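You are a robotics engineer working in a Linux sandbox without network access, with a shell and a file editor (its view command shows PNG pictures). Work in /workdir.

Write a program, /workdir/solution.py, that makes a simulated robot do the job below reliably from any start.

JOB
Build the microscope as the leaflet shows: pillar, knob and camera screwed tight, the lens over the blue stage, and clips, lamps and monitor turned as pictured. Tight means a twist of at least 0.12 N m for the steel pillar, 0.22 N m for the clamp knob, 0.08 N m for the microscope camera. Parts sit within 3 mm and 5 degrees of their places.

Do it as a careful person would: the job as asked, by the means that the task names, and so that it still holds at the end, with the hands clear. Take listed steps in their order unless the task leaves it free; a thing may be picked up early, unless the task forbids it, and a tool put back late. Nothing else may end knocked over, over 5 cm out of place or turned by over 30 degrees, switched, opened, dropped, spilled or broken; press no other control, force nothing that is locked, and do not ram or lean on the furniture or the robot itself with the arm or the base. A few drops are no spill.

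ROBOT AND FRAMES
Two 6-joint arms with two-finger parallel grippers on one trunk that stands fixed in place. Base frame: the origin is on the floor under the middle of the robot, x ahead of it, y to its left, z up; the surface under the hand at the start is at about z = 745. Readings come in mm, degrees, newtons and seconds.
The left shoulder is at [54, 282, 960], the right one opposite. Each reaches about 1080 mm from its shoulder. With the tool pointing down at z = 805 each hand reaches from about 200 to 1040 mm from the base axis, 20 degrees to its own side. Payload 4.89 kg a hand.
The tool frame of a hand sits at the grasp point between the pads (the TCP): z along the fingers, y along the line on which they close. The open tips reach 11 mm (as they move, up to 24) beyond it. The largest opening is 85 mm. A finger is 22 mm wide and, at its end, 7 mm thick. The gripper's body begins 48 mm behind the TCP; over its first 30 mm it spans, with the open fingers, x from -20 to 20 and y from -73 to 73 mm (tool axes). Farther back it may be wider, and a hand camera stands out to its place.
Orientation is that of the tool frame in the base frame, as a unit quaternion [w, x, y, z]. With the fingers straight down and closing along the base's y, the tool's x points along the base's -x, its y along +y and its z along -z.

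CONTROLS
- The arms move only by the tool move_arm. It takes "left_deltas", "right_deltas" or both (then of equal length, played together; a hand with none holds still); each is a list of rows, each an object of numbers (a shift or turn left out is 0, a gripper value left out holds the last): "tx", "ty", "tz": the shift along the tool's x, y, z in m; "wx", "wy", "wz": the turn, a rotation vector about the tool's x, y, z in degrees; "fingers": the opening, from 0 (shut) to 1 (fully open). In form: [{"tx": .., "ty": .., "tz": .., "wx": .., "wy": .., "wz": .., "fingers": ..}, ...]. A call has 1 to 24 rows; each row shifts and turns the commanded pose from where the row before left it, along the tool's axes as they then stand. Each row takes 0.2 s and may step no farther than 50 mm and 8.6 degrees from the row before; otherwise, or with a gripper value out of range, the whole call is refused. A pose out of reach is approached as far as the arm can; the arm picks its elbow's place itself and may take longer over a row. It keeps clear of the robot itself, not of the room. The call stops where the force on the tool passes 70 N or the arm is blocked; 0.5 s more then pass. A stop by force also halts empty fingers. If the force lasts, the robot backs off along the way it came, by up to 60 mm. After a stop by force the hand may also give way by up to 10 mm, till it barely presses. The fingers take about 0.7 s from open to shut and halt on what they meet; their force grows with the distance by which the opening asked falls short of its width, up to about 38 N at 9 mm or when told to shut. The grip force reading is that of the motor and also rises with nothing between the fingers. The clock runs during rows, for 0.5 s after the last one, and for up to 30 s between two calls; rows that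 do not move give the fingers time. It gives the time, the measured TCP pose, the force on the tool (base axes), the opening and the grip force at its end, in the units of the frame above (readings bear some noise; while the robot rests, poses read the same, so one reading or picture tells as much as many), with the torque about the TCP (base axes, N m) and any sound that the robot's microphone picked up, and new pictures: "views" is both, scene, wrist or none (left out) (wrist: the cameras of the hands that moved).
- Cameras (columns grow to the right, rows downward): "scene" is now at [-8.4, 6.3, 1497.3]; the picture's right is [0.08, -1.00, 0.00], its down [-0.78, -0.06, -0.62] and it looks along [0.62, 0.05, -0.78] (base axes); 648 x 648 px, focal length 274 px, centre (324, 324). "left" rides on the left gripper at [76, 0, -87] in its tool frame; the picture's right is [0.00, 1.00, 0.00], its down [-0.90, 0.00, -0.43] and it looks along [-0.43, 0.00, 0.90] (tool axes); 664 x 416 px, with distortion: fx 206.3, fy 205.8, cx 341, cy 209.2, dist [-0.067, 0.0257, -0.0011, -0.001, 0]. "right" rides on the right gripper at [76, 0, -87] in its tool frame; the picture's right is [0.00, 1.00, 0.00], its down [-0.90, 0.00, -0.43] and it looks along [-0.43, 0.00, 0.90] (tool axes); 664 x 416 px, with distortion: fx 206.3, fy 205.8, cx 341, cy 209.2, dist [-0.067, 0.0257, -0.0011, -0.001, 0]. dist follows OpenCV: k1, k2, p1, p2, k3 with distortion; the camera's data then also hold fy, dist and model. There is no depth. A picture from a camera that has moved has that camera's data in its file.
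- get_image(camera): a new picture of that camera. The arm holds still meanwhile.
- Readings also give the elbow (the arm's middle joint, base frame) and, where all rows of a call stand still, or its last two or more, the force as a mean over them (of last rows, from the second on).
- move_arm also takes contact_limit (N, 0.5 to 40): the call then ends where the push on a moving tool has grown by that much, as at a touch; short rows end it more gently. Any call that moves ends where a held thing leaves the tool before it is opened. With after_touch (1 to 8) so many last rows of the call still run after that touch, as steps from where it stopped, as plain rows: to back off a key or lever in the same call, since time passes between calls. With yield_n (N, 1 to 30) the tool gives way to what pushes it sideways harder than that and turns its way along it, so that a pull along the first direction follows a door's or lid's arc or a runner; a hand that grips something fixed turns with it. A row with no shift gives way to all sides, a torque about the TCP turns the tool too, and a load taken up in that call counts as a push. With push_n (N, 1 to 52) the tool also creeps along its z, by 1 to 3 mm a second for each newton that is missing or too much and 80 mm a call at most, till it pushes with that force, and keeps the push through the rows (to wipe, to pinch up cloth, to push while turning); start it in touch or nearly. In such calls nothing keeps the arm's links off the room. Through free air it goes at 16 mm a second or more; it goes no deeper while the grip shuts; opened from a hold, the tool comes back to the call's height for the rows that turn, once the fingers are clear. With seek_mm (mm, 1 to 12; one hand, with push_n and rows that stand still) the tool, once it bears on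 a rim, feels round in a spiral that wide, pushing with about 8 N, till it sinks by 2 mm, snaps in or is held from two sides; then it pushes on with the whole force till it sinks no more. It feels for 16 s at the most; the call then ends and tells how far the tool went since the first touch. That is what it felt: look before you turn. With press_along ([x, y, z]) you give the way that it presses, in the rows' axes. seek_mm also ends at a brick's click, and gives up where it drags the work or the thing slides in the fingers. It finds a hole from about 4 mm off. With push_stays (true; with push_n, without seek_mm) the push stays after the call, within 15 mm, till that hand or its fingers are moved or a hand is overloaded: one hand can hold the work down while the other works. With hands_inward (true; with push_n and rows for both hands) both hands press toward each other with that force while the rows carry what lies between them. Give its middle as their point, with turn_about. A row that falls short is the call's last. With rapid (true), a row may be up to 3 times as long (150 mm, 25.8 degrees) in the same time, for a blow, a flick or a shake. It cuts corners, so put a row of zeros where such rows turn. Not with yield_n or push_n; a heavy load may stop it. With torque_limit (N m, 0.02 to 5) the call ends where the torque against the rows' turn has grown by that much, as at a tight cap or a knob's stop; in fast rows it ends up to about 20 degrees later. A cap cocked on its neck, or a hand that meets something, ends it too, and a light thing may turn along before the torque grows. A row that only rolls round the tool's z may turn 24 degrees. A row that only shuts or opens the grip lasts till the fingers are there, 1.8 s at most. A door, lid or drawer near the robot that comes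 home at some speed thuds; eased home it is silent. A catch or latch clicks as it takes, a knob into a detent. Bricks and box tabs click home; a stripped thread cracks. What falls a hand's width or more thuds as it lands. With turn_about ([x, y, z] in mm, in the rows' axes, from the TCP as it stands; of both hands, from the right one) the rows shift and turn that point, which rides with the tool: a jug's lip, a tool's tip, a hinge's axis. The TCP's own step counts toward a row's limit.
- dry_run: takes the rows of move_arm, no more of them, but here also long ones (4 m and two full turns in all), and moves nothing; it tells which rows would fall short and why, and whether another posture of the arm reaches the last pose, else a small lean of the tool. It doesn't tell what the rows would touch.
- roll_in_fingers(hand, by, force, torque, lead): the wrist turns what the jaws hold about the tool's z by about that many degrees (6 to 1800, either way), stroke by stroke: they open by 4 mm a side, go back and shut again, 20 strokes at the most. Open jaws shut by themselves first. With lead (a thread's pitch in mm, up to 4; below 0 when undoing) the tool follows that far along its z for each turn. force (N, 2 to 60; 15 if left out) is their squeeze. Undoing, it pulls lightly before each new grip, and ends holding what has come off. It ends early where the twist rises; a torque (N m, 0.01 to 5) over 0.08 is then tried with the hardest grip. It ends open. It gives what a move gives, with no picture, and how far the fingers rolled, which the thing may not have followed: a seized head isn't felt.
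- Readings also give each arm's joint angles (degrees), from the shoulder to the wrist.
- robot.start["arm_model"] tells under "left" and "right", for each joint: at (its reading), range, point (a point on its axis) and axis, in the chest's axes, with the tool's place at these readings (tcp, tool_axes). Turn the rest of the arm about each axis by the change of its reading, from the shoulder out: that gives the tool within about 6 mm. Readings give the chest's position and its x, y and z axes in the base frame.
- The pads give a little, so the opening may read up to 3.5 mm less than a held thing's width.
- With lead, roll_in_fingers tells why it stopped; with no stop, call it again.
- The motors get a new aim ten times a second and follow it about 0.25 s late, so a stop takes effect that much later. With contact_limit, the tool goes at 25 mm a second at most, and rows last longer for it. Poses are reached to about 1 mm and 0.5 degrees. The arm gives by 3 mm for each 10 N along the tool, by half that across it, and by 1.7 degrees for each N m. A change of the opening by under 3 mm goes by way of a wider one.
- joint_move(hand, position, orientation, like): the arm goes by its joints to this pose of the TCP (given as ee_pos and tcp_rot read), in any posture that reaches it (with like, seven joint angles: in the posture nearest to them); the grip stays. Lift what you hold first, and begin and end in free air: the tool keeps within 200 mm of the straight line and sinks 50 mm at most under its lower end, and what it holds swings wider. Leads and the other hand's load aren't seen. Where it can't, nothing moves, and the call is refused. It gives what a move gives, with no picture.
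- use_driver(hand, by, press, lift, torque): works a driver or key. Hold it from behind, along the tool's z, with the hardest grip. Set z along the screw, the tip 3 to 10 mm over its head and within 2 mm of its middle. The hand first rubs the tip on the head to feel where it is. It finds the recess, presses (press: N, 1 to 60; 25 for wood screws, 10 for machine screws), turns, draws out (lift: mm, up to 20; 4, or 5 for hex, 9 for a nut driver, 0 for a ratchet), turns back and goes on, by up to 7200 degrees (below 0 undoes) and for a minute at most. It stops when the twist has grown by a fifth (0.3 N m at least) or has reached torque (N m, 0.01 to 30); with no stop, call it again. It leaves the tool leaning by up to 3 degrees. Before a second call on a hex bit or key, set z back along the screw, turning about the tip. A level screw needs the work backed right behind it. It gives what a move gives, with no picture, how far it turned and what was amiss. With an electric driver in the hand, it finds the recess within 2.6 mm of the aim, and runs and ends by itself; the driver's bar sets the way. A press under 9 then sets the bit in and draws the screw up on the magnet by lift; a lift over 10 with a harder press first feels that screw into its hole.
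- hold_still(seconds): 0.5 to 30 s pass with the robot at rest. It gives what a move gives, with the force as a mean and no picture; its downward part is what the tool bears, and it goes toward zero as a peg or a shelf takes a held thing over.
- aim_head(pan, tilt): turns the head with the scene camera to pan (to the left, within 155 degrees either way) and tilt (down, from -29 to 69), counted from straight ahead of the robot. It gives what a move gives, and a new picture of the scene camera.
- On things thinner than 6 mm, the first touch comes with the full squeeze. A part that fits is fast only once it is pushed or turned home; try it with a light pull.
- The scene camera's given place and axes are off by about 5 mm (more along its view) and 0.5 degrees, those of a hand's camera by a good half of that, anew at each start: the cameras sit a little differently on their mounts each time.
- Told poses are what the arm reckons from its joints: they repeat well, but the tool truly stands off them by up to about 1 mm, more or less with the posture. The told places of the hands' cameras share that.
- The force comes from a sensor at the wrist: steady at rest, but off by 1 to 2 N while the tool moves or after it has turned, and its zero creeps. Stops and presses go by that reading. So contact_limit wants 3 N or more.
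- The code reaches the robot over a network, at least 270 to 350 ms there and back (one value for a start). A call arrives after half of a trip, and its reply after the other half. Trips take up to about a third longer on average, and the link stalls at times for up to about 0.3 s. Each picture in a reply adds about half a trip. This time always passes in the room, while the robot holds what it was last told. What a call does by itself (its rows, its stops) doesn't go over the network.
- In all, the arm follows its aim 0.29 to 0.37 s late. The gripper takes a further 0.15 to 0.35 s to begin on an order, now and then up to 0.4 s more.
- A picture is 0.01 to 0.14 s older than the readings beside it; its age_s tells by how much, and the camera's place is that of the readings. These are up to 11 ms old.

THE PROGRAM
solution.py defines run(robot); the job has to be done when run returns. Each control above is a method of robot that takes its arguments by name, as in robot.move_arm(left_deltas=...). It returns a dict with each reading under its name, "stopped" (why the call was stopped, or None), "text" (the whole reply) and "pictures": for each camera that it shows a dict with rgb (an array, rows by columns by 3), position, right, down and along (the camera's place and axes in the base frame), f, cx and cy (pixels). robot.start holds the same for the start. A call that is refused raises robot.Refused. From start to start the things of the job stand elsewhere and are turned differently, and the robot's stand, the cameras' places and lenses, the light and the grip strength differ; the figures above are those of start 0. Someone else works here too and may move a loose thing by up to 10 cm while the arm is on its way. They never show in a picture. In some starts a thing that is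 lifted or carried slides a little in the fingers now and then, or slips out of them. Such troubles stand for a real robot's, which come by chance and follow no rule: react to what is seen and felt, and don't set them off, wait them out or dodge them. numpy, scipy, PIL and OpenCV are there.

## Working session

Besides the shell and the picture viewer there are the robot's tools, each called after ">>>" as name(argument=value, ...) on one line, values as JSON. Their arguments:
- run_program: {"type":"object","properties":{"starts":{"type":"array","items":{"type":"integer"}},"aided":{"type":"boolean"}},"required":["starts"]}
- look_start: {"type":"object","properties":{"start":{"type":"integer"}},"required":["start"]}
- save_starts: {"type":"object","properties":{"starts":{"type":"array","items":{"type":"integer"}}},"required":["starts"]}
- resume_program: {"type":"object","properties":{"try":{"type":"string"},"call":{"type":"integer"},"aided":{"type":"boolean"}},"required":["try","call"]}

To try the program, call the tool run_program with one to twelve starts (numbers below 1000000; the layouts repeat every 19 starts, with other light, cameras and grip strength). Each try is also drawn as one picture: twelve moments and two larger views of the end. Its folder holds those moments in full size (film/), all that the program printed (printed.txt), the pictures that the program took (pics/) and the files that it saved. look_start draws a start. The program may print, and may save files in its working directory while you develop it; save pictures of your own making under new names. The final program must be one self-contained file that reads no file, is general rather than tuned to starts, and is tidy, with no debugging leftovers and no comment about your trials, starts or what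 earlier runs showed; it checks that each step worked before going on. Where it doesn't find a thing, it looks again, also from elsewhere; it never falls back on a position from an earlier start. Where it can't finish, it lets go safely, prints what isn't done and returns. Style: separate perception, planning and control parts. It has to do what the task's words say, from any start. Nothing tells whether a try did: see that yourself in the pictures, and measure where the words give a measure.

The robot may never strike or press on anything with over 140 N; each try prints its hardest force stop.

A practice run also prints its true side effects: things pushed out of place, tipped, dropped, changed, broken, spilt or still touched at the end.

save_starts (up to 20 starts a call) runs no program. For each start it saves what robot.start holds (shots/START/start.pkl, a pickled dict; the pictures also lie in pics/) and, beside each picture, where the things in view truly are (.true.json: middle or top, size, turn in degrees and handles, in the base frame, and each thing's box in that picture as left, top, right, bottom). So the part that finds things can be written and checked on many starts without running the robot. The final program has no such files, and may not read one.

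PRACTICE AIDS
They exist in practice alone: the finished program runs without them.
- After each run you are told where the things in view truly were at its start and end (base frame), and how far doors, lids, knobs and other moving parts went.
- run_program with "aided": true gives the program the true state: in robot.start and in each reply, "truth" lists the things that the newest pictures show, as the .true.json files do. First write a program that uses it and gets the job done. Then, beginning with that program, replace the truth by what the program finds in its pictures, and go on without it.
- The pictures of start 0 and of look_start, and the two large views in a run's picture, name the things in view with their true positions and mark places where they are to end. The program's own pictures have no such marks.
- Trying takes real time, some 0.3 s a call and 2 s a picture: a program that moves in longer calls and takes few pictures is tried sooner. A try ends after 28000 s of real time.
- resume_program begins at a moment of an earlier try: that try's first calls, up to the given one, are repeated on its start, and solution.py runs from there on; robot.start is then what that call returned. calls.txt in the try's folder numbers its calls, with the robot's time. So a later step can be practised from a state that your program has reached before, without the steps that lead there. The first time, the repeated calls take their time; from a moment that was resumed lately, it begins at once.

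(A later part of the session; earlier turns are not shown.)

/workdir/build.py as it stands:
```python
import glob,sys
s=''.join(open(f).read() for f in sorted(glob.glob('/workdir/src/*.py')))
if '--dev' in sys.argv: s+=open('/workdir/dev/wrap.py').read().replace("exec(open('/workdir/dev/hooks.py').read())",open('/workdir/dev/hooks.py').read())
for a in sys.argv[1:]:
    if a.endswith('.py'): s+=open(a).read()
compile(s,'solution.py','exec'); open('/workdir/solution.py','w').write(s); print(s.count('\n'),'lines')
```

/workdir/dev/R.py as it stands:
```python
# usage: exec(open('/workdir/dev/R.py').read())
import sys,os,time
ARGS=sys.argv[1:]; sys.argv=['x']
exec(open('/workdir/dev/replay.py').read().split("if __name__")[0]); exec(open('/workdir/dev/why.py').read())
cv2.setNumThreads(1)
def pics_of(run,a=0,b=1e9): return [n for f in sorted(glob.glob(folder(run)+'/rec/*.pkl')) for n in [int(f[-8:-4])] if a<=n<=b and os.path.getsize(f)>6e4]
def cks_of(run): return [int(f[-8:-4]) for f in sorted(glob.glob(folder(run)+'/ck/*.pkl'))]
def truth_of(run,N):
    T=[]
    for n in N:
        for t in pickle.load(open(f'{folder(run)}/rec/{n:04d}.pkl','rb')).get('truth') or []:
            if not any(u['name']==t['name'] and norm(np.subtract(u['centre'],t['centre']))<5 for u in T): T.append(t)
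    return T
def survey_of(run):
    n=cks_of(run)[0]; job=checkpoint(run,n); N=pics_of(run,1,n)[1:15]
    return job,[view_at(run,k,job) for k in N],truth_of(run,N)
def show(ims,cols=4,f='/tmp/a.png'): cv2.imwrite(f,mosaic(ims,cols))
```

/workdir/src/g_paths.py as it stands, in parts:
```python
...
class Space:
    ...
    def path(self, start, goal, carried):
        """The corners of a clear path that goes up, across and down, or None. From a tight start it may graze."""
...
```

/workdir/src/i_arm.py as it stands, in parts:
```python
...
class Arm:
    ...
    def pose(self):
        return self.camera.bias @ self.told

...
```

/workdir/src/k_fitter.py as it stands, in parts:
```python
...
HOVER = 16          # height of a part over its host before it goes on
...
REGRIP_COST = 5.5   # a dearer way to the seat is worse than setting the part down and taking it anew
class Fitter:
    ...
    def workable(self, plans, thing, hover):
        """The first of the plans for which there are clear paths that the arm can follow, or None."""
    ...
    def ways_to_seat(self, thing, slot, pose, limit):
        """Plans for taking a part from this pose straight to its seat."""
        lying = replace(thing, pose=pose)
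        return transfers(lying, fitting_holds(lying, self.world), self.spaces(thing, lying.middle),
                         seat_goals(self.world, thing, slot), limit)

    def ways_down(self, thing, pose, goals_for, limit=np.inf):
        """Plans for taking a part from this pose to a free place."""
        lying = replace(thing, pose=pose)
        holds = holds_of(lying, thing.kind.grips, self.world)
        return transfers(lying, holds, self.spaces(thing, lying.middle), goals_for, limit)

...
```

```bash
cd /workdir && cat src/k_*.py src/l_*.py
```

```text
# ======================================================================================
# Control: handling the parts
# ======================================================================================

HOVER = 16          # height of a part over its host before it goes on
SHALLOW = 3.0       # the finger tips feel for the floor before they take a part that is no deeper between them
REGRIP_COST = 5.5   # a dearer way to the seat is worse than setting the part down and taking it anew


class Fitter:
    """Takes parts, puts them on their seats, turns them and screws them tight."""

    def __init__(self, lookout):
        self.lookout, self.world = lookout, lookout.world
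        self.spoilt = []    # arms and tool poses with which a grip went wrong

    def spaces(self, thing, place=None):
        place = thing.middle if place is None else place
        return {arm: (self.lookout.space(arm, thing), self.lookout.arm_cost(arm, place)) for arm in self.lookout.arms}

    def workable(self, plans, thing, hover):
        """The first of the plans for which there are clear paths that the arm can follow, or None."""
        failed = self.spoilt[-3:]
        for plan in plans:
            if len(failed) > 25:
                break
            hold, arm = plan.hold, plan.arm
            take, leave = plan.take.pose @ hold.tool, plan.leave.pose @ hold.tool
            if any(other is arm and sum(gap(pose, bad)) < 12 for other, bad in failed for pose in (take, leave)):
                continue
            space, back = self.lookout.space(arm, thing), shift(z=-standoff(hold, thing.shape))
            loaded = np.vstack([hand_balls(hold.width), balls(carry(inverse(hold.tool), thing.shape.skin), 0)])
            if not (space.way_out(take @ back, hand_balls(plan.take.opening), 3)
                    and (not hover or space.way_out(shift(z=3) @ take, loaded, 3)) and self.in_reach(arm, take, back)):
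                failed.append((arm, take))
            elif not (space.way_out(leave @ back, hand_balls(plan.leave.opening), 3)
                      and (not hover or space.way_out(shift(z=hover) @ leave, loaded, 3))
                      and self.in_reach(arm, leave, back)):
                failed.append((arm, leave))
            else:
                return plan
        return None

    def in_reach(self, arm, tool, back):
        self.lookout.use(arm)
        return arm.can_reach([shift(z=60) @ tool @ back, tool @ back, tool, shift(z=100) @ tool])

    def ways_to_seat(self, thing, slot, pose, limit):
        """Plans for taking a part from this pose straight to its seat."""
        lying = replace(thing, pose=pose)
        return transfers(lying, fitting_holds(lying, self.world), self.spaces(thing, lying.middle),
                         seat_goals(self.world, thing, slot), limit)

    def ways_down(self, thing, pose, goals_for, limit=np.inf):
        """Plans for taking a part from this pose to a free place."""
        lying = replace(thing, pose=pose)
        holds = holds_of(lying, thing.kind.grips, self.world)
        return transfers(lying, holds, self.spaces(thing, lying.middle), goals_for, limit)

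    def way_aside(self, thing, slot):
        """A plan for setting a part down, if possible so that it can next be stood upright or taken to its seat."""
        world, kind, verdicts = self.world, thing.kind, {}
        anyhow, upright = rest_goals(world, thing), rest_goals(world, thing, [(0.0, UPRIGHT)])

        def leads_on(plan):
            pose = world.laid_flat(kind, plan.leave.pose)
            key = tuple(np.round(4 * pose[:3, 1 if kind.period else 2:]).ravel())
            if key not in verdicts and len(verdicts) < 40:
                verdicts[key] = (any(self.ways_to_seat(thing, slot, pose, REGRIP_COST - 0.5))
                                 or kind.stands and abs(pose[2, 2]) < 0.5 and any(self.ways_down(thing, pose, upright)))
            return verdicts.get(key)

        righting = self.ways_down(thing, thing.pose, upright, REGRIP_COST + 3 * thing.set_downs)
        first, second = itertools.tee(self.ways_down(thing, thing.pose, anyhow))
        choices = [righting] * (kind.stands and bool(thing.pose[2, 2] < 0.9))
        choices += [filter(leads_on, itertools.islice(first, 600)), second]
        return next(filter(None, (self.workable(plans, thing, HOVER) for plans in choices)), None)

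    def bring(self, thing, slot):
        """Takes a loose part to its slot, or else to a place where it can be gripped better."""
        kind, views = thing.kind, self.study(thing)

        def to_seat(limit):
            return self.workable(self.ways_to_seat(thing, slot, thing.pose, limit), thing, kind.entry + HOVER)

        plan = to_seat(REGRIP_COST + 3 * thing.set_downs)
        aside = not plan and self.way_aside(thing, slot)
        plan = plan or aside or to_seat(4 * REGRIP_COST)
        if not plan:
            raise Mishap(f"there is no way to take the {kind.name}")
        self.pick(plan, thing, views)
        if aside:
            self.set_down(plan)
        else:
            self.put_on(plan, slot)

    def make_room(self, thing):
        """Sets aside the nearest part that crowds this one, and tells whether there was one."""
        distances = {other: other.distance(thing.skin()).min() for other in self.world.loose_parts
                     if other is not thing and other.kind is not MONITOR}
        for other in sorted((other for other in distances if distances[other] < 45), key=distances.get):
            views = self.study(other)
            if plan := self.workable(self.ways_down(other, other.pose, rest_goals(self.world, other)), other, HOVER):
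                self.pick(plan, other, views)
                self.set_down(plan)
                return True
        return False

    def way_on(self, arm, goals_for, hover):
        """A plan for the part that is in the hand, or None."""
        space, hold = self.lookout.space(arm), arm.hold
        for _, goal in sorted(goals_for(arm, hold), key=lambda option: option[0] + tilt_cost(option[1] @ hold.tool)):
            leave = np.isfinite(tilt_cost(goal @ hold.tool)) and station(space, arm.load.at(goal), hold)
            if leave and space.way_out(shift(z=hover) @ goal @ hold.tool, arm.carried, 3):
                return Transfer(arm, hold, leave=leave)
        return None

    def unload(self, arm, slot=None):
        """Goes on with a part that is still in the hand after a mishap: to its slot, or else to a free place."""
        thing, world = arm.load, self.world
        if plan := slot and self.way_on(arm, seat_goals(world, thing, slot), thing.kind.entry + HOVER):
            self.put_on(plan, slot)
        elif plan := self.way_on(arm, rest_goals(world, thing), HOVER):
            self.set_down(plan)
        else:
            lowest = carry(arm.pose, arm.carried[:, :3])[:, 2].min()
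            goal = shift(*free_spots(world, thing)[0][1] - [*thing.middle[:2], lowest]) @ thing.pose
            self.set_down(Transfer(arm, arm.hold, leave=Station(goal, arm.hold.width + 12, 0)))

    def study(self, thing):
        """Looks closely at a loose part before it is handled. Gives the views."""
        before = thing.score
        views = self.lookout.examine(thing)
        self.expect(thing, views, before)
        return views

    def expect(self, thing, views, before):
        """Makes sure that a part, which had this score before, and its neighbours are still in their places."""
        gone = [thing] * bool(thing.score < np.clip(0.7 * before, POSSIBLE, LIKELY))
        gone += [other for other in self.world.gone_from(views[-1]) if other is not thing]
        if gone:
            self.lookout.lose(gone, views[-1:])
            raise Mishap(f"the {gone[0].kind.name} was not where it had been seen")

    def approach(self, plan, thing):
        """Brings the open fingers before a part, and gives the view from there."""
        self.lookout.use(plan.arm)
        tool = thing.pose @ plan.hold.tool @ shift(z=-standoff(plan.hold, thing.shape))
        plan.arm.set_fingers(plan.take.opening)
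        self.lookout.go(plan.arm, [tool])
        return self.lookout.look(plan.arm)

    def reach_round(self, plan, thing):
        """Slides the open fingers round a part."""
        arm, tool = plan.arm, thing.pose @ plan.hold.tool
        arm.travel([tool @ shift(z=6 - standoff(plan.hold, thing.shape))], 8)
        if not (arm.creep(tool @ shift(z=-12), 3) and arm.creep(tool, 1.5, 4)):
            if gap(arm.pose, tool)[0] > 2.5:
                self.spoilt.append((arm, tool))
                raise Mishap(f"the fingers met something on their way round the {thing.kind.name}")
            arm.follow([shift(z=1) @ arm.aimed])

    def close_on(self, plan, thing):
        if not plan.arm.pinch(plan.hold.width):
            self.spoilt.append((plan.arm, thing.pose @ plan.hold.tool))
            plan.arm.set_fingers(plan.take.opening)
            raise Mishap(f"the fingers did not close on the {thing.kind.name} as they should")

    def pick(self, plan, thing, views):
        arm, planned, before = plan.arm, thing.pose, thing.score
        views = [view for view in views if view.camera is arm.camera] + [self.approach(plan, thing)]
        self.world.confirm(thing, views)
        self.expect(thing, views, before)
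        if max(gap(planned, thing.pose)) > 5:
            raise Mishap(f"the {thing.kind.name} lies otherwise than it seemed")
        self.reach_round(plan, thing)
        if thing.skin()[:, 2].max() - carry(arm.pose, tip_reach(plan.hold.width) * Z)[2] < SHALLOW:
            arm.set_fingers(plan.hold.width + 5)
            arm.creep(shift(z=-4) @ arm.aimed, 0.4, 3)
        grip = arm.pose
        self.close_on(plan, thing)
        off = inverse(thing.pose @ plan.hold.tool) @ grip
        arm.load, arm.hold = thing, replace(plan.hold, tool=plan.hold.tool @ shift(off[0, 3], 0, off[2, 3]))
        space = self.lookout.space(arm)
        rise = 24 if space.is_clear([grip, shift(z=120) @ grip], arm.carried, 3, leaving=True) else 3
        arm.haven = shift(z=rise) @ arm.aimed
        arm.travel([arm.haven], 4)

    def look_with_load(self, arm, goal):
        """Takes a view and finds in it how the load lies in the fingers, which has to suit the goal."""
        view, load = self.lookout.look(arm), arm.load
        view.load, expected = None, load.pose
        load.pose = pose_in_hand(load, arm.hold.grip, view)
        arm.hold = replace(arm.hold, tool=inverse(load.pose) @ arm.pose)
        view.load = load.at(load.pose)
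        if max(gap(expected, load.pose)) > 5 and not station(self.lookout.space(arm), load.at(goal), arm.hold):
            raise Mishap(f"the {load.kind.name} slid in the fingers")
        return view

    def let_go(self, plan, thing):
        arm, arm.load = plan.arm, None
        arm.set_fingers(plan.hold.width - 2, plan.hold.width + 3, plan.leave.opening)
        arm.travel([arm.aimed @ shift(z=-standoff(plan.hold, thing.shape))], 8)

    def set_down(self, plan):
        arm, thing, goal = plan.arm, plan.arm.load, plan.leave.pose
        self.lookout.go(arm, [shift(z=HOVER) @ goal @ arm.hold.tool])
        self.look_with_load(arm, goal)
        arm.travel([shift(z=8) @ goal @ arm.hold.tool], 5)
        arm.creep(shift(z=-3) @ goal @ arm.hold.tool, 0.8, 3.5)
        self.let_go(plan, thing)
        thing.pose, thing.set_downs = self.world.laid_flat(thing.kind, goal), thing.set_downs + 1

    def put_on(self, plan, slot):
        arm, thing, world, kind = plan.arm, plan.arm.load, self.world, slot.kind
        on_seat = inverse(shift(z=kind.proud) @ world.seat(slot)) @ plan.leave.pose
        host = world.all_of(slot.host)[0]

        def tool_at(height):
            return shift(z=height) @ world.seat(slot) @ on_seat @ arm.hold.tool

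        self.lookout.go(arm, [tool_at(kind.entry + HOVER + rise) for rise in (30, 0)])
        for height in (HOVER, 5):
            world.track(host, [self.look_with_load(arm, plan.leave.pose)])
            self.lookout.make_sure_of_base()
            arm.travel([tool_at(kind.entry + height)], 8)
        height = self.lower(arm, kind, tool_at(0))
        thing.slot = slot
        self.let_go(plan, thing)
        thing.pose = shift(z=height if kind.thread else 0) @ canonical(kind, world.seat(slot) @ on_seat)

    def lower(self, arm, kind, seated):
        """Pushes the load gently down to its seat, feeling for the hole if it catches. Gives the height that is left."""
        def height():
            return arm.pose[2, 3] - seated[2, 3]

        def down_to(level, step):
            drop = arm.aimed[2, 3] - seated[2, 3] - level
            return drop < 0.5 or arm.creep(shift(z=-drop) @ arm.aimed, step)

        home = kind.proud + np.clip((kind.entry - kind.proud) / 2, 1.8, 3)
        for _ in range(4):
            stages = [(max(kind.entry - 19, kind.proud - 1.5), 1), (kind.proud + 8, 3), (kind.proud - 1.5, 1)]
            if all(down_to(*stage) for stage in stages) or height() < home:
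                return height()
            arm.seek(8)
            if height() < home:
                return height()
        raise Mishap(f"the {kind.name} does not go down to its seat")

    def inspect(self, thing, count):
        """Looks at a built-in part and refits it."""
        views = self.lookout.views_of(thing, count)
        self.world.track_seated(thing, views)
        self.lookout.make_sure_of_base()
        return views

    def swivel(self, thing, angle, views):
        """Turns a part on its pin, by the whole angle or as far as one hold allows."""
        kind = thing.kind
        clamped = kind is FOCUS_ARM and len(self.world.carried_by(thing)) > 1
        shares = (1, 0.7, 0.5, 0.3) if abs(angle) > 30 else (1,)
        goals = [(3 * (1 - share), thing.pose @ turn(share * angle * Z)) for share in shares]

        def turned(plan):
            return angle * shares[[goal is plan.leave.pose for _, goal in goals].index(True)]

        def sweeps(plan):
            tools = [pose @ plan.hold.tool for pose in [thing.pose] + arc(thing.pose, turned(plan), 8)]
            return can_sweep(self.lookout.space(plan.arm, thing), tools, hand_balls(plan.hold.width))

        holds = holds_of(thing, [RING_GRIP] if clamped else kind.grips[:2 if kind is LAMP else 1], self.world)
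        plans = transfers(thing, holds, self.spaces(thing), lambda arm, hold: goals)
        plan = self.workable(filter(sweeps, plans), thing, 0)
        if not plan:
            raise Mishap(f"there is no way to turn the {kind.name}")
        self.grip_seated(plan, thing, views)
        self.close_on(plan, thing)
        for knob in self.world.all_of(KNOB) * clamped:
            knob.tight = False
        held = inverse(thing.pose) @ plan.arm.aimed
        poses = arc(thing.pose, turned(plan), 0.5 if clamped else 4)
        plan.arm.follow([pose @ held for pose in poses])
        self.world.move(thing, poses[-1])
        self.let_go(plan, thing)

    def grip_seated(self, plan, thing, views):
        views = [view for view in views if view.camera is plan.arm.camera] + [self.approach(plan, thing)]
        self.world.track(thing, views)
        self.lookout.make_sure_of_base()
        self.reach_round(plan, thing)

    def screw(self, thing, views, jammed=False):
        """Screws a part down till it takes its thread's torque; one that jammed on the way is undone a little first."""
        kind, thread = thing.kind, thing.kind.thread

        def stay(arm, hold):
            return [(abs(arm.kinematics.roll_of(thing.pose @ hold.tool) - 60) / 60, thing.pose)]

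        holds = [hold for hold in holds_of(thing, kind.grips, self.world) if hold.lean < 1]
        plan = self.workable(transfers(thing, holds, self.spaces(thing), stay), thing, 0)
        if not plan:
            raise Mishap(f"there is no way to screw the {kind.name}")
        arm = plan.arm
        self.grip_seated(plan, thing, views)
        seat = self.world.seat(thing.slot)
        arm.travel([frame(thing.pose[:3, 0], Z, [*seat[:2, 3], thing.pose[2, 3]]) @ plan.hold.tool], 3)
        if jammed:
            arm.roll(-360, replace(thread, torque=3 * thread.torque))
        calls = int(np.ceil(kind.proud / thread.pitch / 2)) + (0 if thread.press else 2)
        tight = any(arm.roll(720, thread) and arm.roll(45, thread) for _ in range(calls))
        if thread.press and not tight:
            tight = self.bear_down_and_twist(plan, thread.press) > thread.torque
        arm.travel([arm.aimed @ shift(z=-standoff(plan.hold, thing.shape))], 8)
        self.world.move(thing, frame(arm.pose[:3, 0], Z, seat[:3, 3]) if kind.period else seat)
        thing.tight = tight
        if not tight:
            raise Mishap(f"the {kind.name} did not come tight")

    @staticmethod
    def bear_down_and_twist(plan, force):
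        """Tightens a square part whose host would turn along if it were not pressed down. Gives the twist that it took."""
        arm, clear_of_corners = plan.arm, 1.6 * plan.hold.width
        arm.set_fingers(clear_of_corners)
        if arm.kinematics.roll_of(arm.pose) < -60:
            arm.travel([arm.aimed @ turn(-90 * Z)])
        idle = arm.torque[2]
        twists = [arm.press_and_twist(force) - idle for _ in range(3)] if arm.pinch(plan.hold.width) else [0.0]
        arm.set_fingers(clear_of_corners)
        return max(twists)


# ======================================================================================
# The job
# ======================================================================================

ATTEMPTS = 16       # actions spent on one step of the leaflet before it is given up
SEAT_SLACK, TILT_SLACK = 2.2, 4.5


def work_order():
    """The leaflet's steps, with a second look at earlier ones wherever the work since may have disturbed them."""
    for count, slot in enumerate(LEAFLET_STEPS):
        if slot.kind is PILLAR:
            yield from (step for step in LEAFLET_STEPS[:count - 1] if step.slack)
        yield slot
        if slot.kind in (KNOB, MONITOR):
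            yield from (step for step in LEAFLET_STEPS * 2 if step.kind in (FOCUS_ARM, KNOB))
    yield from (step for step in LEAFLET_STEPS if step.kind in (CLIP, LAMP))


class Job:
    """Works through the leaflet, and looks at each step's result before it goes on."""

    def __init__(self, robot):
        self.robot = robot
        self.lookout = Lookout(robot)
        self.world, self.fitter = self.lookout.world, Fitter(self.lookout)

    def misturn(self, thing):
        """The angle by which a built-in part still has to be turned, if that is more than its slot allows."""
        angle = heading((inverse(thing.pose) @ self.world.seat(thing.slot))[:2, 0])
        return angle if thing.slot.slack and abs(angle) > thing.slot.slack else 0.0

    def sits_well(self, thing, proud=0.0):
        """Whether a part stands upright on its seat, or at most so much above it."""
        off = thing.pose[:3, 3] - self.world.seat(thing.slot)[:3, 3]
        upright = angle_between(thing.pose[:3, 2], Z) < TILT_SLACK + proud
        return upright and max(norm(off[:2]), off[2] - proud) < SEAT_SLACK

    def fault(self, slot):
        thing = self.world.built_in(slot)
        if thing is None:
            return "is not in its place"
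        if slot.kind.thread and not thing.tight:
            return "is not tight"
        return "is not turned as pictured" if self.misturn(thing) else None

    def fetch(self, slot):
        """Brings a part for the slot. After repeated mishaps it clears the part's surroundings, or searches anew."""
        for _ in range(2):
            if not self.world.loose(slot.kind):
                self.lookout.survey()
        parts = self.world.loose(slot.kind)
        if not parts:
            raise Impasse(f"no {slot.kind.name} is to be seen")
        thing = max(parts, key=lambda part: (-part.mishaps, part.set_downs, part.score))
        thing.mishaps += 1
        if thing.mishaps % 4:
            self.fitter.bring(thing, slot)
            thing.mishaps = 0
        elif not self.fitter.make_room(thing):
            self.lookout.lose([thing], refuted=[thing])

    def check(self, thing):
        """Looks whether a part sits on its seat; if not, it counts as loose again. Gives the views."""
        kind = thing.kind
        for count in (2, 3):
            views = self.fitter.inspect(thing, count)
            if thing.score > POSSIBLE and self.sits_well(thing, kind.proud * bool(kind.thread and not thing.tight)):
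                return views
        if thing.score > POSSIBLE and thing.tight:
            thing.tight = False
            self.fitter.screw(thing, views, jammed=True)
        elif thing.score > POSSIBLE and len(self.world.carried_by(thing)) == 1:
            thing.slot = None
        else:
            self.lookout.lose(self.world.carried_by(thing), views)
        raise Mishap(f"the {kind.name} was not on its seat")

    def advance(self, slot):
        """Does the next thing that a step of the leaflet needs, and tells whether the step was already done."""
        thing, arm = self.world.built_in(slot), self.lookout.active
        if arm and arm.load:
            arm.load.mishaps += 1
            self.fitter.unload(arm, slot if arm.load.kind is slot.kind and arm.load.mishaps % 5 else None)
        elif thing is None:
            self.fetch(slot)
        else:
            views = self.check(thing)
            if slot.kind.thread and not thing.tight:
                self.fitter.screw(thing, views)
            elif self.misturn(thing):
                self.fitter.swivel(thing, self.misturn(thing), views)
            else:
                return True
        return False

    def recover(self, mishap, slot):
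        """Takes the working hand back into free air, and looks for what it has lost."""
        arm, fallen = self.lookout.active, None
        if isinstance(mishap, Slip):
            fallen, arm.load = arm.load, None
            arm.set_fingers(arm.hold.width + 8)
        if arm:
            arm.travel([shift(z=30) @ arm.aimed if arm.haven is None else arm.haven], 8)
        if fallen:
            seat = self.world.seat(slot)
            if fallen.kind is slot.kind and norm((canonical(fallen.kind, fallen.pose) - seat)[:2, 3]) < 4:
                fallen.slot, fallen.pose = slot, frame(fallen.pose[:3, 0], Z, seat[:3, 3] + fallen.kind.proud * Z)
            else:
                self.lookout.lose([fallen])

    def complete(self, slot):
        """Works on a step till it is seen to be done, and tells whether it is."""
        trouble = None
        for _ in range(ATTEMPTS):
            try:
                if trouble:
                    mishap, trouble = trouble, None
                    self.recover(mishap, slot)
                if self.advance(slot):
                    return True
            except (Mishap, self.robot.Refused) as mishap:
                print(f"Mishap: {mishap}.")
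                trouble = mishap
            if isinstance(trouble, Impasse):
                break
        return False

    def withdraw(self):
        """Sets down what is still in a hand, and takes the hand away from the work."""
        arm = self.lookout.active
        for _ in range(3):
            try:
                if arm and arm.load:
                    self.fitter.unload(arm)
                return self.lookout.use(None)
            except (Mishap, self.robot.Refused) as mishap:
                print(f"Mishap: {mishap}.")
                arm.load = None if isinstance(mishap, Slip) else arm.load

    def do(self):
        self.lookout.wake()
        all(self.complete(slot) for slot in work_order())
        self.withdraw()
        for slot in LEAFLET_STEPS:
            if self.fault(slot):
                print(f"Not done: the {slot.kind.name} {self.fault(slot)}.")


def run(robot):
    cv2.setNumThreads(1)
    Job(robot).do()
```

```bash
cd /workdir && cat src/i_*.py src/j_*.py
```

```text
# ======================================================================================
# Control: one arm
# ======================================================================================

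MOST_ROWS = 24
LONGEST_STEP, WIDEST_TURN = 45.0, 8.4


class Mishap(Exception):
    """A step went otherwise than planned."""


class Impasse(Mishap):
    """Trying again would not help."""


class Slip(Mishap):
    """The held part has left the fingers."""


def row_between(a, b):
    change = inverse(a) @ b
    return dict(zip(("tx", "ty", "tz", "wx", "wy", "wz"), map(float, [*change[:3, 3] / 1000, *rotvec_of(change)])))


class Arm:
    """Moves one arm. Rows count from the commanded pose, which the robot doesn't tell, so `aim` keeps track of it."""

    def __init__(self, robot, side):
        self.robot, self.side = robot, side
        self.kinematics = Kinematics(robot.start["arm_model"][side], np.array(robot.start["chest position"]))
        self.camera = Camera()
        self.load, self.hold = None, None
        self.haven = None       # the last pose in free air, to go back to after a mishap
        self.note(robot.start)
        self.aim = self.told

    def note(self, reply):
        w, x, y, z = reply[f"{self.side}_tcp_rot"]
        self.told = shift(*reply[f"{self.side}_ee_pos"]) @ turn(Rotation.from_quat([x, y, z, w]).as_rotvec(degrees=True))
        self.opening = reply[f"{self.side}_opening"]
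        self.force, self.torque = (np.array(reply[f"{self.side}_{name}"]) for name in ("wrist_force", "torque"))

    @property
    def pose(self):
        return self.camera.bias @ self.told

    @property
    def aimed(self):
        return self.camera.bias @ self.aim

    @property
    def hand(self):
        return Body(gripper_shape(round(self.opening)), self.pose)

    @property
    def carried(self):
        """Balls, in the tool's frame, that cover the hand and its load."""
        load = [balls(carry(inverse(self.hold.tool), self.load.shape.skin), 0)] if self.load else []
        return np.vstack([hand_balls(round(self.opening))] + load)

    def send(self, rows, **options):
        reply = self.robot.move_arm(**{f"{self.side}_deltas": rows}, **options)
        self.note(reply)
        if self.load:
            self.load.pose = self.pose @ inverse(self.hold.tool)
        return reply

    def check_load(self):
        if self.load and self.opening < self.hold.width - min(6, self.hold.width * 0.7):
            raise Slip(f"the {self.load.kind.name} slipped out of the fingers")

    def follow(self, poses, **options):
        """Sends the tool through the poses, and tells whether it got to the last one without a touch."""
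        aims = [self.aim]
        for pose in poses:
            aims += between(aims[-1], inverse(self.camera.bias) @ pose, LONGEST_STEP, WIDEST_TURN)
        for first in range(0, len(aims) - 1, MOST_ROWS):
            stretch = aims[first:first + MOST_ROWS + 1]
            reply = self.send([row_between(a, b) for a, b in zip(stretch, stretch[1:])], **options)
            stop, self.aim = reply["stopped"], stretch[-1]
            if stop and "row's line" in stop:
                line = [pose for a, b in zip(stretch, stretch[1:]) for pose in [a] + between(a, b, 0.1, 0.1)]
                self.aim = min(line, key=lambda pose: norm((pose - self.told) * [50, 50, 50, 1]))
            elif stop:
                self.aim = self.told
            if stop and "asked" in stop:
                return False
            if stop:
                self.send([{}] * 4)
            self.check_load()
            if stop:
                raise Mishap(stop)
            if "out of reach" in reply["text"] and max(gap(self.aim, self.told)) > 4:
                self.haven = self.camera.bias @ stretch[0]
                raise Mishap("a pose was out of reach")
        return True

    def travel(self, corners, step=35.0):
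        """Goes by the corners through free air. The longer the way, the more the aim is corrected by the readings."""
        poses = [self.aimed]
        for corner in corners:
            if max(gap(poses[-1], corner)) > 0.3:
                poses += self.kinematics.route(poses[-1], corner, step)
        self.follow(poses[1:] + poses[-1:])
        length = sum(gap(a, b)[0] for a, b in zip(poses, poses[1:]))
        error = inverse(self.aim) @ self.told
        self.aim = self.aim @ shift(*error[:3, 3] * (0.35 + 0.55 * ramp(length, 30, 300))) @ turn(0.35 * rotvec_of(error))

    def creep(self, goal, step, force=5.0):
        """Goes straight toward the goal till something is touched; tells whether it got there."""
        return self.follow(between(self.aimed, goal, step, 2.0), contact_limit=force)

    def set_fingers(self, *openings):
        self.send([{"fingers": float(np.clip(opening / FULL_OPENING, 0, 1))} for opening in openings] + [{}])

    def pinch(self, width):
        """Shuts the fingers gently, and tells whether they met something of this width."""
        self.set_fingers(*(width + spare for spare in (3.5, 0, -4, -12)))
        self.send([{}])
        return -min(4.5, 0.7 * width) < self.opening - width < 2.5

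    def seek(self, force):
        """Feels round for the hole under the load and pushes the load into it."""
        down = [float(part) for part in -self.pose[2, :3]]
        self.send([{}] * 4, push_n=force, seek_mm=3.5, press_along=down)
        self.aim = self.told
        self.check_load()

    def roll(self, angle, thread):
        """Screws what is between the fingers, and tells whether it came tight."""
        reply = self.robot.roll_in_fingers(hand=self.side, by=angle, force=30, torque=thread.torque,
                                           lead=float(np.copysign(thread.pitch, angle)))
        self.note(reply)
        self.aim = self.told
        if reply["stopped"] and "twist" not in reply["stopped"]:
            raise Mishap(reply["stopped"])
        return bool(reply["stopped"])

    def press_and_twist(self, force):
        """Turns what the fingers hold by a little while bearing on it, and gives the twist that it took."""
        self.send([{"wz": 1.5}] * 10, push_n=force, push_stays=True)
        self.aim = self.told
        return self.torque[2]

    def can_reach(self, corners):
        """Asks the robot whether the arm gets to these poses without meeting itself."""
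        poses = [self.aimed]
        for corner in corners:
            poses += self.kinematics.route(poses[-1], corner, 500, 120)[2:-3] + [corner]
        rows = [row_between(a, b) for a, b in zip(poses, poses[1:])]
        return "fall short" not in self.robot.dry_run(**{f"{self.side}_deltas": rows[:MOST_ROWS]})["text"]

    def picture(self, floors):
        picture = self.send([{}], views="wrist")["pictures"][self.side]
        self.check_load()
        return View(picture, self.camera, Body(self.hand.shape, self.told), floors)


# ======================================================================================
# Control: moving about and looking
# ======================================================================================

REST_HEIGHT, SURVEY_HEIGHT = TABLE_HEIGHT + 300, TABLE_HEIGHT + 215
LIKELY = 0.33       # the least likeness of a part seen from near by


class Lookout:
    """Moves the arms about the table, one at a time, and keeps the world up to date with what their cameras see."""

    def __init__(self, robot):
        self.robot, self.head = robot, Camera()
        self.arms = [Arm(robot, side) for side in ("left", "right")]
        self.world = World(View(robot.start["pictures"]["scene"], self.head))
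        self.head_place = np.array(robot.start["pictures"]["scene"]["position"])
        self.active = None

    def table_place(self, arm, ahead, outward):
        x, y, _ = self.world.table.pose[:3, 3]
        return max(x + ahead, 380), y + outward * np.sign(arm.kinematics.foot[1])

    def rest_pose(self, arm):
        return pointing_down((*self.table_place(arm, -150, 390), REST_HEIGHT))

    def arm_cost(self, arm, place):
        outward = (place[1] - self.world.table.pose[1, 3]) * np.sign(arm.kinematics.foot[1])
        return 2.5 * ramp(outward, 0, -350) + 0.3 * (arm is not self.active)

    def arm_for(self, place):
        return min(self.arms, key=lambda arm: self.arm_cost(arm, place) - 9 * bool(arm.load))

    def space(self, arm, without=None):
        """The free space for an arm while the other one rests."""
        bodies = [thing for thing in self.world.things if thing not in (arm.load, without)]
        bodies += [Body(other.hand.shape, self.rest_pose(other)) for other in self.arms if other is not arm]
        return Space(arm.kinematics, self.world.table, bodies)

    def use(self, arm):
        """Sends the arm that was at work to its rest, unless it is this one."""
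        if self.active not in (arm, None):
            self.go(self.active, [self.rest_pose(self.active)])
        self.active = arm

    def go(self, arm, goals):
        """Takes the tool to the first of the goals to which there is a clear path."""
        self.use(arm)
        space = self.space(arm)
        for goal in itertools.islice(goals, 8):
            if corners := space.path(arm.aimed, goal, arm.carried):
                arm.haven = None
                arm.travel(corners)
                arm.haven = goal
                return
        raise Mishap("there is no clear path")

    def look(self, arm):
        view = arm.picture(self.world.floors)
        if arm.load:
            view.load = arm.load.at(arm.load.pose)
        return view

    def look_down(self, arm, place, yaw, height=SURVEY_HEIGHT):
        """A view from above a place, higher up if the assembly or the load is tall."""
        top = max(thing.skin()[:, 2].max() for thing in self.world.assembly)
        pose = pointing_down((*place[:2], max(height, top + 40 + arm.carried[:, 2].max())), yaw)
        self.go(arm, [shift(-0.5 * rise, 0, rise) @ pose for rise in range(0, 160, 30)])
        return self.look(arm)

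    def sweep(self, arm, yaw=0.0):
        """Views of the arm's half of the table, from the outside in."""
        places = (-160, 390), (70, 390), (70, 130), (-160, 130)
        return [self.look_down(arm, self.table_place(arm, *place), yaw) for place in places]

    def overview(self):
        self.use(None)
        sight = self.world.table.pose[:3, 3] - self.head_place
        reply = self.robot.aim_head(pan=heading(sight), tilt=angle_between(sight, Z) - 90)
        return View(reply["pictures"]["scene"], self.head)

    def wake(self):
        for arm in self.arms:
            arm.travel([shift(z=max(0, REST_HEIGHT - arm.pose[2, 3])) @ arm.pose, self.rest_pose(arm)])

    def survey(self):
        """Finds everything on the table. The first survey also learns how the hands' cameras sit."""
        world, views = self.world, []
        world.read_overview(self.overview(), [arm.load for arm in self.arms if arm.load])
        for arm in self.arms[::-1]:
            own = self.sweep(arm)
            own += [self.look_down(arm, world.base.middle, yaw, SURVEY_HEIGHT - 30) for yaw in (-100, 0, 100)]
            if not views:
                world.orient_base(own[-3:])
            if arm.camera.table_colour is None:
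                learn_table_colour(own)
                seen_at = calibrate(own[-4:], world.base)
                if not views:
                    world.base.pose = shift(z=TABLE_HEIGHT - seen_at[2, 3]) @ seen_at
                arm.camera.bias = shift(*(world.base.pose - seen_at)[:3, 3])
            world.track(world.base, own[-3:])
            views += own
        for thing in [world.table] + world.all_of(LEAFLET, *HOLDERS):
            world.sharpen(thing, views)
        self.search(views)

    def views_of(self, thing, count):
        """Close views of a thing from different sides."""
        arm, views = self.arm_for(thing.middle), []
        for _ in range(count):
            eyes = [view.eye for view in views]
            self.go(arm, viewpoints(self.space(arm), arm.carried, thing, self.world.screens(thing), eyes, arm.aimed))
            views.append(self.look(arm))
        return views

    def examine(self, thing):
        """Looks closely at a loose part and refits it. Gives the views."""
        views = self.views_of(thing, 2)
        self.world.recognise(thing, views)
        return views

    def take_stock(self, views, refuted):
        """Finds missing parts in the views and checks the doubtful ones from near by; those views are added."""
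        for _ in range(3):
            count = len(refuted)
            for thing in self.world.take_stock(views, refuted):
                if thing.score < CERTAIN:
                    guess = replace(thing, score=0)
                    views += self.examine(thing)
                    if thing.score < LIKELY:
                        self.world.things.remove(thing)
                        refuted += [guess, thing]
            if len(refuted) == count:
                break

    def further_views(self, near):
        """Sets of new views: round a place, then all over the table and from other sides."""
        if near is not None:
            low, high = self.world.table_area()
            centre = np.clip(near[:2], low[:2] + 130, high[:2] - 130)
            yield [self.look_down(self.arm_for(near), centre, yaw) for yaw in (-80, 80)]
        for yaw in (0, 70, -70)[near is None:]:
            for arm in sorted(self.arms, key=lambda arm: arm is not self.active):
                yield self.sweep(arm, yaw)

    def search(self, views, near=None, refuted=()):
        """Looks for the missing parts till all are found. In the end, the best of the doubtful finds have to do."""
        world, refuted, more = self.world, list(refuted), self.further_views(near)
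        for new in itertools.chain([[]] * (near is None and bool(views)), more):
            views = list(views)[-14:] + new
            self.take_stock(views, refuted)
            if not world.missing():
                return
        for thing in sorted(refuted, key=lambda thing: -thing.score):
            if thing.score > POSSIBLE and thing.kind in world.missing():
                world.things.append(thing)

    def lose(self, things, views=(), refuted=()):
        """Forgets where these parts were and searches for them."""
        for thing in things:
            self.world.things.remove(thing)
        self.search(views, things[0].middle, refuted)

    def make_sure_of_base(self):
        """To be called when the base has been tracked: if the views did not show it, all is surveyed anew."""
        if self.world.base.score < LIKELY:
            self.survey()
            raise Mishap("the base was not where it had been seen")
```

```bash
cd /workdir && cat dev/t_rests.py dev/fake.py; cat dev/wrap.py dev/hooks.py
```

```text
exec(open('/workdir/dev/R.py').read()); exec(open('/workdir/dev/fake.py').read())
run,seed=ARGS[0],int(ARGS[1]); rng=np.random.default_rng(seed); ATTEMPTS=7
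done=set()
for c in cks_of(run)[1:]:
    job=checkpoint(run,c); slot=list(work_order())[job._n-1]; kind=slot.kind
    if job.world.built_in(slot) or kind in done or ARGS[2:] and kind.name.split()[-1] not in ARGS[2:]: continue
    done.add(kind)
    for i,rest in enumerate(kind.rests):
        job=checkpoint(run,c); w=job.world; th=w.loose(kind)[0]; th.score=0.99; out.clear(); t0=time.time()
        for _ in range(999):
            p=shift(*(w.base.middle[:2]+rng.uniform(-1,1,2)*(180,330)),TABLE_HEIGHT)@turn(rng.uniform(0,360)*Z)@laid(kind,rest)
            th.pose=w.laid_flat(kind,p)
            if all(o.distance(th.skin()).min()>-0.3 and th.distance(o.skin()).min()>-0.3 for o in w.things if o is not th) and np.ptp(w.floor_heights(th.skin()))<1: break
        at=th.middle; r=False
        try:
            for _ in range(7): r=r or job.advance(slot)
        except Mishap as e: out.append(str(e)); _P(open(f'/tmp/bad_{kind.name.split()[-1]}{i}_{seed}.pkl','wb')).dump((job,th,slot))
        _print('ok ' if r else 'BAD',kind.name,i,at.round(),' '.join(out),'%.0fs'%(time.time()-t0),flush=True)
# pretends that every move works
out=[]
_say=lambda *a:0
def travel(a,corners,step=35):
    a.aim=a.told=inverse(a.camera.bias)@corners[-1]
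    if a.load: a.load.pose=a.pose@inverse(a.hold.tool)
Arm.travel=travel
def setf(a,*o): a.opening=o[-1]
Arm.set_fingers=setf
def pinch(a,w): a.opening=w; return True
Arm.pinch=pinch; Arm.creep=lambda a,g,*x:travel(a,[g]) or True; Arm.follow=lambda a,p,**k:travel(a,p) or True; Arm.roll=lambda *a:True; Arm.can_reach=lambda *a:True
class FV:
    def __init__(s,a): s.eye=carry(a.pose,HAND_CAMERA); s.camera=a.camera
Arm.picture=lambda a,f:FV(a)
def ok(w,t,v): t.score=w.base.score=0.7
World.recognise=World.confirm=World.track=World.track_seated=ok; World.gone_from=lambda *a:[]
pose_in_hand=lambda l,g,v:l.pose
_hook(Fitter,'workable',lambda *a:time.process_time(),lambda m,p,f,pl,t,*a:out.append('-' if not p else '%s%d/%.1f'%(p.arm.side[0],round(p.hold.lean),p.hold.cost+p.take.cost+p.leave.cost)))
_hook(Fitter,'swivel',lambda f,t,a,*x:out.append('T%d'%a)); _hook(Fitter,'set_down',lambda f,p:out.append('DOWN%.0f'%angle_between(p.leave.pose[:3,2],Z)))
_hook(Fitter,'make_room',lambda *a:out.append('ROOM'))
def print(*a): out.append('!'+a[0][8:30])
Lookout.lose=lambda *a,**k:out.append('LOSE')


# ---- dev harness (appended by build.py --dev) ----
import sys as _sys, os as _os, pickle as _pk, time as _tm, traceback as _tb
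_sys.path.insert(0,'/workdir/dev')
from rec import Recorder
np.set_printoptions(precision=1,suppress=True,linewidth=220)
_S={'robot':None,'truth':[], 'depth':0}
_named={n:v for n,v in list(globals().items()) if isinstance(v,Kind)}
_named.update({n+'.shape':v.shape for n,v in list(_named.items())}); _named.update({f'slot{i}':s for i,s in enumerate(LEAFLET_STEPS)})
_ids={id(v):n for n,v in _named.items()}
class _P(_pk.Pickler):
    def persistent_id(s,o):
        if o is _S['robot']: return 'robot'
        if isinstance(o,type) and globals().get(o.__name__) is o and o.__module__==Job.__module__: return 'class:'+o.__name__
        if isinstance(o,View): return 'view'
        return _ids.get(id(o))
class _U(_pk.Unpickler):
    def persistent_load(s,n): return _S['robot'] if n=='robot' else None if n=='view' else globals()[n[6:]] if n.startswith('class:') else _named[n]
def _say(*a): print('%4d'%(_S['robot'].n-1),' '*_S['depth'],*a,flush=True)
def _d(a,b,axes=None):
    axes=shift(*a[:3,3]) if axes is None else axes
    m=inverse(axes)@b@inverse(a)@axes; return str(np.r_[m[:3,3],rotvec_of(m)]).replace('  ',' ').replace('  ',' ')
def _tr(th):
    T=[t for t in getattr(_S['robot'],'truth',[]) if t['name'].endswith(th.kind.name)]
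    s=' %s sc%.2f tilt%.0f'%(th.kind.name,th.score,angle_between(th.pose[:3,2],Z))
    if not T: return s+' at %s'%th.middle
    t=min(T,key=lambda t:norm(th.middle-t['centre']))
    return s+' err%s truetilt%s'%(th.middle-t['centre'],t['tilt'])+(' dyaw%.1f'%wrap(heading(th.pose[:3,0])-t['yaw'],th.kind.period) if th.kind.period and t['tilt']<30 else '')
def _hook(owner,name,before=None,after=None):
    f=globals()[name] if owner is None else getattr(owner,name,None)
    if f is None: return
    def g(*a,**k):
        m=before(*a,**k) if before else None
        r=f(*a,**k)
        if after: after(m,r,*a,**k)
        return r
    if owner is None: globals()[name]=g
    else: setattr(owner,name,g)
def _ck(job,slot,*a):
    if not isinstance(_S['robot'],Recorder): return
    _os.makedirs('ck',exist_ok=True); _P(open('ck/%04d.pkl'%(_S['robot'].n-1),'wb')).dump(job)
exec(open('/workdir/dev/hooks.py').read())
def _resume(robot,path):
    job=_U(open(path,'rb')).load(); job.lookout.wake=lambda: job.lookout.__dict__.pop('wake')
    order=list(work_order())[job._n-1:]; globals()['work_order']=lambda: order; job._n-=1; job.do(); return job
_run=run
def run(robot):
    _S['robot']=robot=Recorder(robot); t0=_tm.time(); cv2.setNumThreads(1)
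    try:
        if robot.start['clock']>1:
            path=open('/workdir/dev/resume.txt').read().strip(); robot.n=int(path[-8:-4])+1; _resume(robot,path)
        else: _run(robot)
    except Exception: print(_tb.format_exc()[-1500:])
    import resource
    print('END calls %d pictures %d real %.0f cpu %.0f mem %d'%(robot.n,robot.pics,_tm.time()-t0,_tm.process_time(),resource.getrusage(0).ru_maxrss/1000))
_log=open('trace.txt','w') if _os.path.basename(_os.getcwd())!='workdir' else _sys.stdout
_print=print
def _say(*a): _print('%4d'%(_S['robot'].n-1),*a,file=_log,flush=True)
_said=[]
def print(*a,**k):
    s=str(a[0])
    if _log is _sys.stdout or not s.startswith(('Mishap','Not done')) or s.startswith('Not done') and not _said: _print(*a,**k)
    if s.startswith('Not done'): _said.append(s)
    if _log is not _sys.stdout: _say('!!',*a)
def _plan(p): return 'none' if not p else '%s lean%.0f w%d costs %.1f %.1f %.1f open %d %d'%(p.arm.side,p.hold.lean,p.hold.width,p.hold.cost,p.take.cost,p.leave.cost,p.take.opening,p.leave.opening)
_hook(Job,'advance',lambda j,s,*a:(_ck(j,s),_say('== ',s.kind.name,'cpu%.0f'%_tm.process_time()) if not j.world.built_in(s) else None))
_hook(World,'take_stock',None,lambda m,r,w,*a:_say('stock',*[_tr(t)+';' for t in r if len(r)<5 or t.score<0.45],'missing',[k.name for k in w.missing()]))
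_hook(None,'calibrate',None,lambda m,r,v,b:_say('calib',_d(np.eye(4),v[0].camera.offset),r[:3,3],'%.1f'%heading(r[:3,0])))
_hook(Lookout,'examine',lambda l,t,*a:t.pose,lambda m,r,l,t,*a:_say('examine',_tr(t)))
_hook(World,'confirm',lambda w,t,v:t.pose,lambda m,r,w,t,v:_say('confirm',_tr(t),_d(m,t.pose)))
_hook(World,'track',lambda w,t,v:t.pose,lambda m,r,w,t,v:_say('  track',t.kind.name,'%.2f'%t.score,_d(m,t.pose)) if _sys._getframe(2).f_code.co_name not in('track','track_seated') else None)
_hook(World,'track_seated',None,lambda m,r,w,t,v:_say('seated',_tr(t),'off seat',_d(w.seat(t.slot),t.pose)))
_hook(None,'pose_in_hand',None,lambda m,r,l,g,v:_say('  in hand %.2f'%agreement(l.at(r),[v]),_d(l.pose,r,v.hand.pose@shift(z=10))))
_hook(Fitter,'workable',lambda *a:_tm.process_time(),lambda m,r,*a:_say('plan',_plan(r),'%.1fs'%(_tm.process_time()-m)))
_hook(Fitter,'lower',lambda f,arm,*a:arm.force,lambda m,r,f,arm,*a:_say('lowered %.1f'%r,'force',arm.force-m))
_hook(Fitter,'swivel',lambda f,t,a,*x:_say('swivel %.1f'%a))
_hook(Fitter,'set_down',lambda *a:_say('set down'))
_hook(Arm,'pinch',lambda a,w:a.force,lambda m,r,a,w:_say('pinch',w,a.opening,a.force-m))
_hook(Arm,'creep',lambda a,*x:a.force,lambda m,r,a,g,*x:None if r else _say('  touch %.1f short'%gap(a.pose,g)[0],a.force-m))
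_hook(Arm,'seek',lambda a,*x:a.pose,lambda m,r,a,*x:_say('  SEEK',(a.pose-m)[:3,3]))
_hook(Arm,'roll',lambda a,*x:a.pose,lambda m,r,a,*x:_say('roll',r,_S['robot'].last.get('fingers rolled'),(a.pose-m)[:3,3]))
_hook(Arm,'press_and_twist',None,lambda m,r,a,*x:_say('twist',r))
_hook(Job,'complete',lambda j,s:setattr(j,'_n',getattr(j,'_n',0)+1))
_hook(Lookout,'survey',lambda l:_say('SURVEY'))
_hook(Fitter,'unload',lambda *a:_say('UNLOAD'))
_hook(Fitter,'make_room',lambda *a:_say('MAKE ROOM'))
_seen=[]
def _events(m,r,arm,*a):
    T=getattr(_S['robot'],'truth',[])
    if arm.load: _S['held']=(arm.load.kind.name,_S['robot'].pics)
    for t in T:
        same=[u for u in _seen if u['name']==t['name']]
        if any(norm(np.subtract(u['centre'],t['centre']))<2.5 and abs(wrap(u['yaw']-t['yaw']))<(3 if t['name'][-3:] in('ase','arm','lip','amp','ard','tor') else 999) for u in same): continue
        free=[u for u in same if not any(v['name']==u['name'] and v is not t and norm(np.subtract(u['centre'],v['centre']))<2.5 for v in T)]
        if len(same)<(2 if t['name'][-4:] in ('clip','lamp') else 1) or not free: _seen.append(t); continue
        u=min(free,key=lambda u:norm(np.subtract(u['centre'],t['centre']))); _seen.remove(u); _seen.append(t)
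        h=_S.get('held',('?',0))
        if not (h[0]==t['name'] and _S['robot'].pics-h[1]<3): _say('  MOVED',t['name'],np.subtract(t['centre'],u['centre']),'yaw',wrap(t['yaw']-u['yaw']),'tilt',u['tilt'],t['tilt'])
_hook(Arm,'picture',None,_events)
```

```bash
cd /workdir && export OMP_NUM_THREADS=1 && python3 - <<'E'
import sys; sys.path.insert(0,'/workdir/dev'); from ed import *
sub('k','''                verdicts[key] = (any(self.ways_to_seat(thing, slot, pose, REGRIP_COST - 0.5))
                                 or kind.stands and abs(pose[2, 2]) < 0.5 and any(self.ways_down(thing, pose, upright)))
''','''                sequels = [self.ways_to_seat(thing, slot, pose, REGRIP_COST - 0.5)]
                sequels += [self.ways_down(thing, pose, upright)] * (kind.stands and bool(abs(pose[2, 2]) < 0.5))
                verdicts[key] = any(self.workable(itertools.islice(plans, 10), thing, HOVER) for plans in sequels)
''')
E
python3 build.py --dev; (time python3 dev/t_rests.py 15_45 2 clip) 2>&1 | tail -12 & (time python3 dev/t_rests.py 15_45 3 clip) 2>&1 | tail -12; wait
```

```text
2593 lines
ok  stage clip 0 [ 373. -145.  764.] r0/0.2 2s
ok  stage clip 1 [ 552. -240.  762.] - - - - - - - r30/3.2 r90/0.5 DOWN90 - r30/3.2 DOWN0 r0/0.2 12s
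ok  stage clip 2 [ 515. -196.  762.] - - - r30/3.2 r90/2.6 DOWN90 - r30/3.2 DOWN0 r0/0.2 6s
ok  stage clip 3 [383. -43. 754.] - - - - - - - - - - - - - - - - - - - - - - - - - - - - - - - - - - - - - - - - - - - r165/0.4 DOWN180 - - - l45/2.9 l135/2.7 DOWN90 - l45/2.9 DOWN0 l0/0.2 79s
ok  stage clip 4 [498.  86. 786.] - l30/3.2 DOWN0 l0/0.2 3s

real	1m42.329s
user	1m41.346s
sys	0m0.100s
ok  stage clip 0 [376.  94. 754.] l0/0.2 1s
ok  stage clip 1 [ 410. -265.  762.] - - - - - r30/3.2 r90/0.5 DOWN90 - r30/3.2 DOWN0 r0/0.2 9s
ok  stage clip 2 [579.  69. 771.] - - - - - - - - - - - - - - - - - - - - - - - - - - - l30/4.4 l90/0.6 DOWN90 - l30/4.4 DOWN0 l0/0.2 18s
ok  stage clip 3 [498. 140. 754.] - - - - - - - - - - - - - - - - - - - - - - - - - - - - - - - - - - - - - - - - - - - l165/3.3 DOWN180 - - - l45/2.9 l135/2.9 DOWN90 - l45/2.9 DOWN0 l0/0.2 81s
ok  stage clip 4 [570. 337. 776.] - - - l45/2.8 l90/1.2 DOWN90 - l45/2.8 DOWN0 l0/0.2 9s

real	1m59.801s
user	1m59.070s
sys	0m0.080s
```

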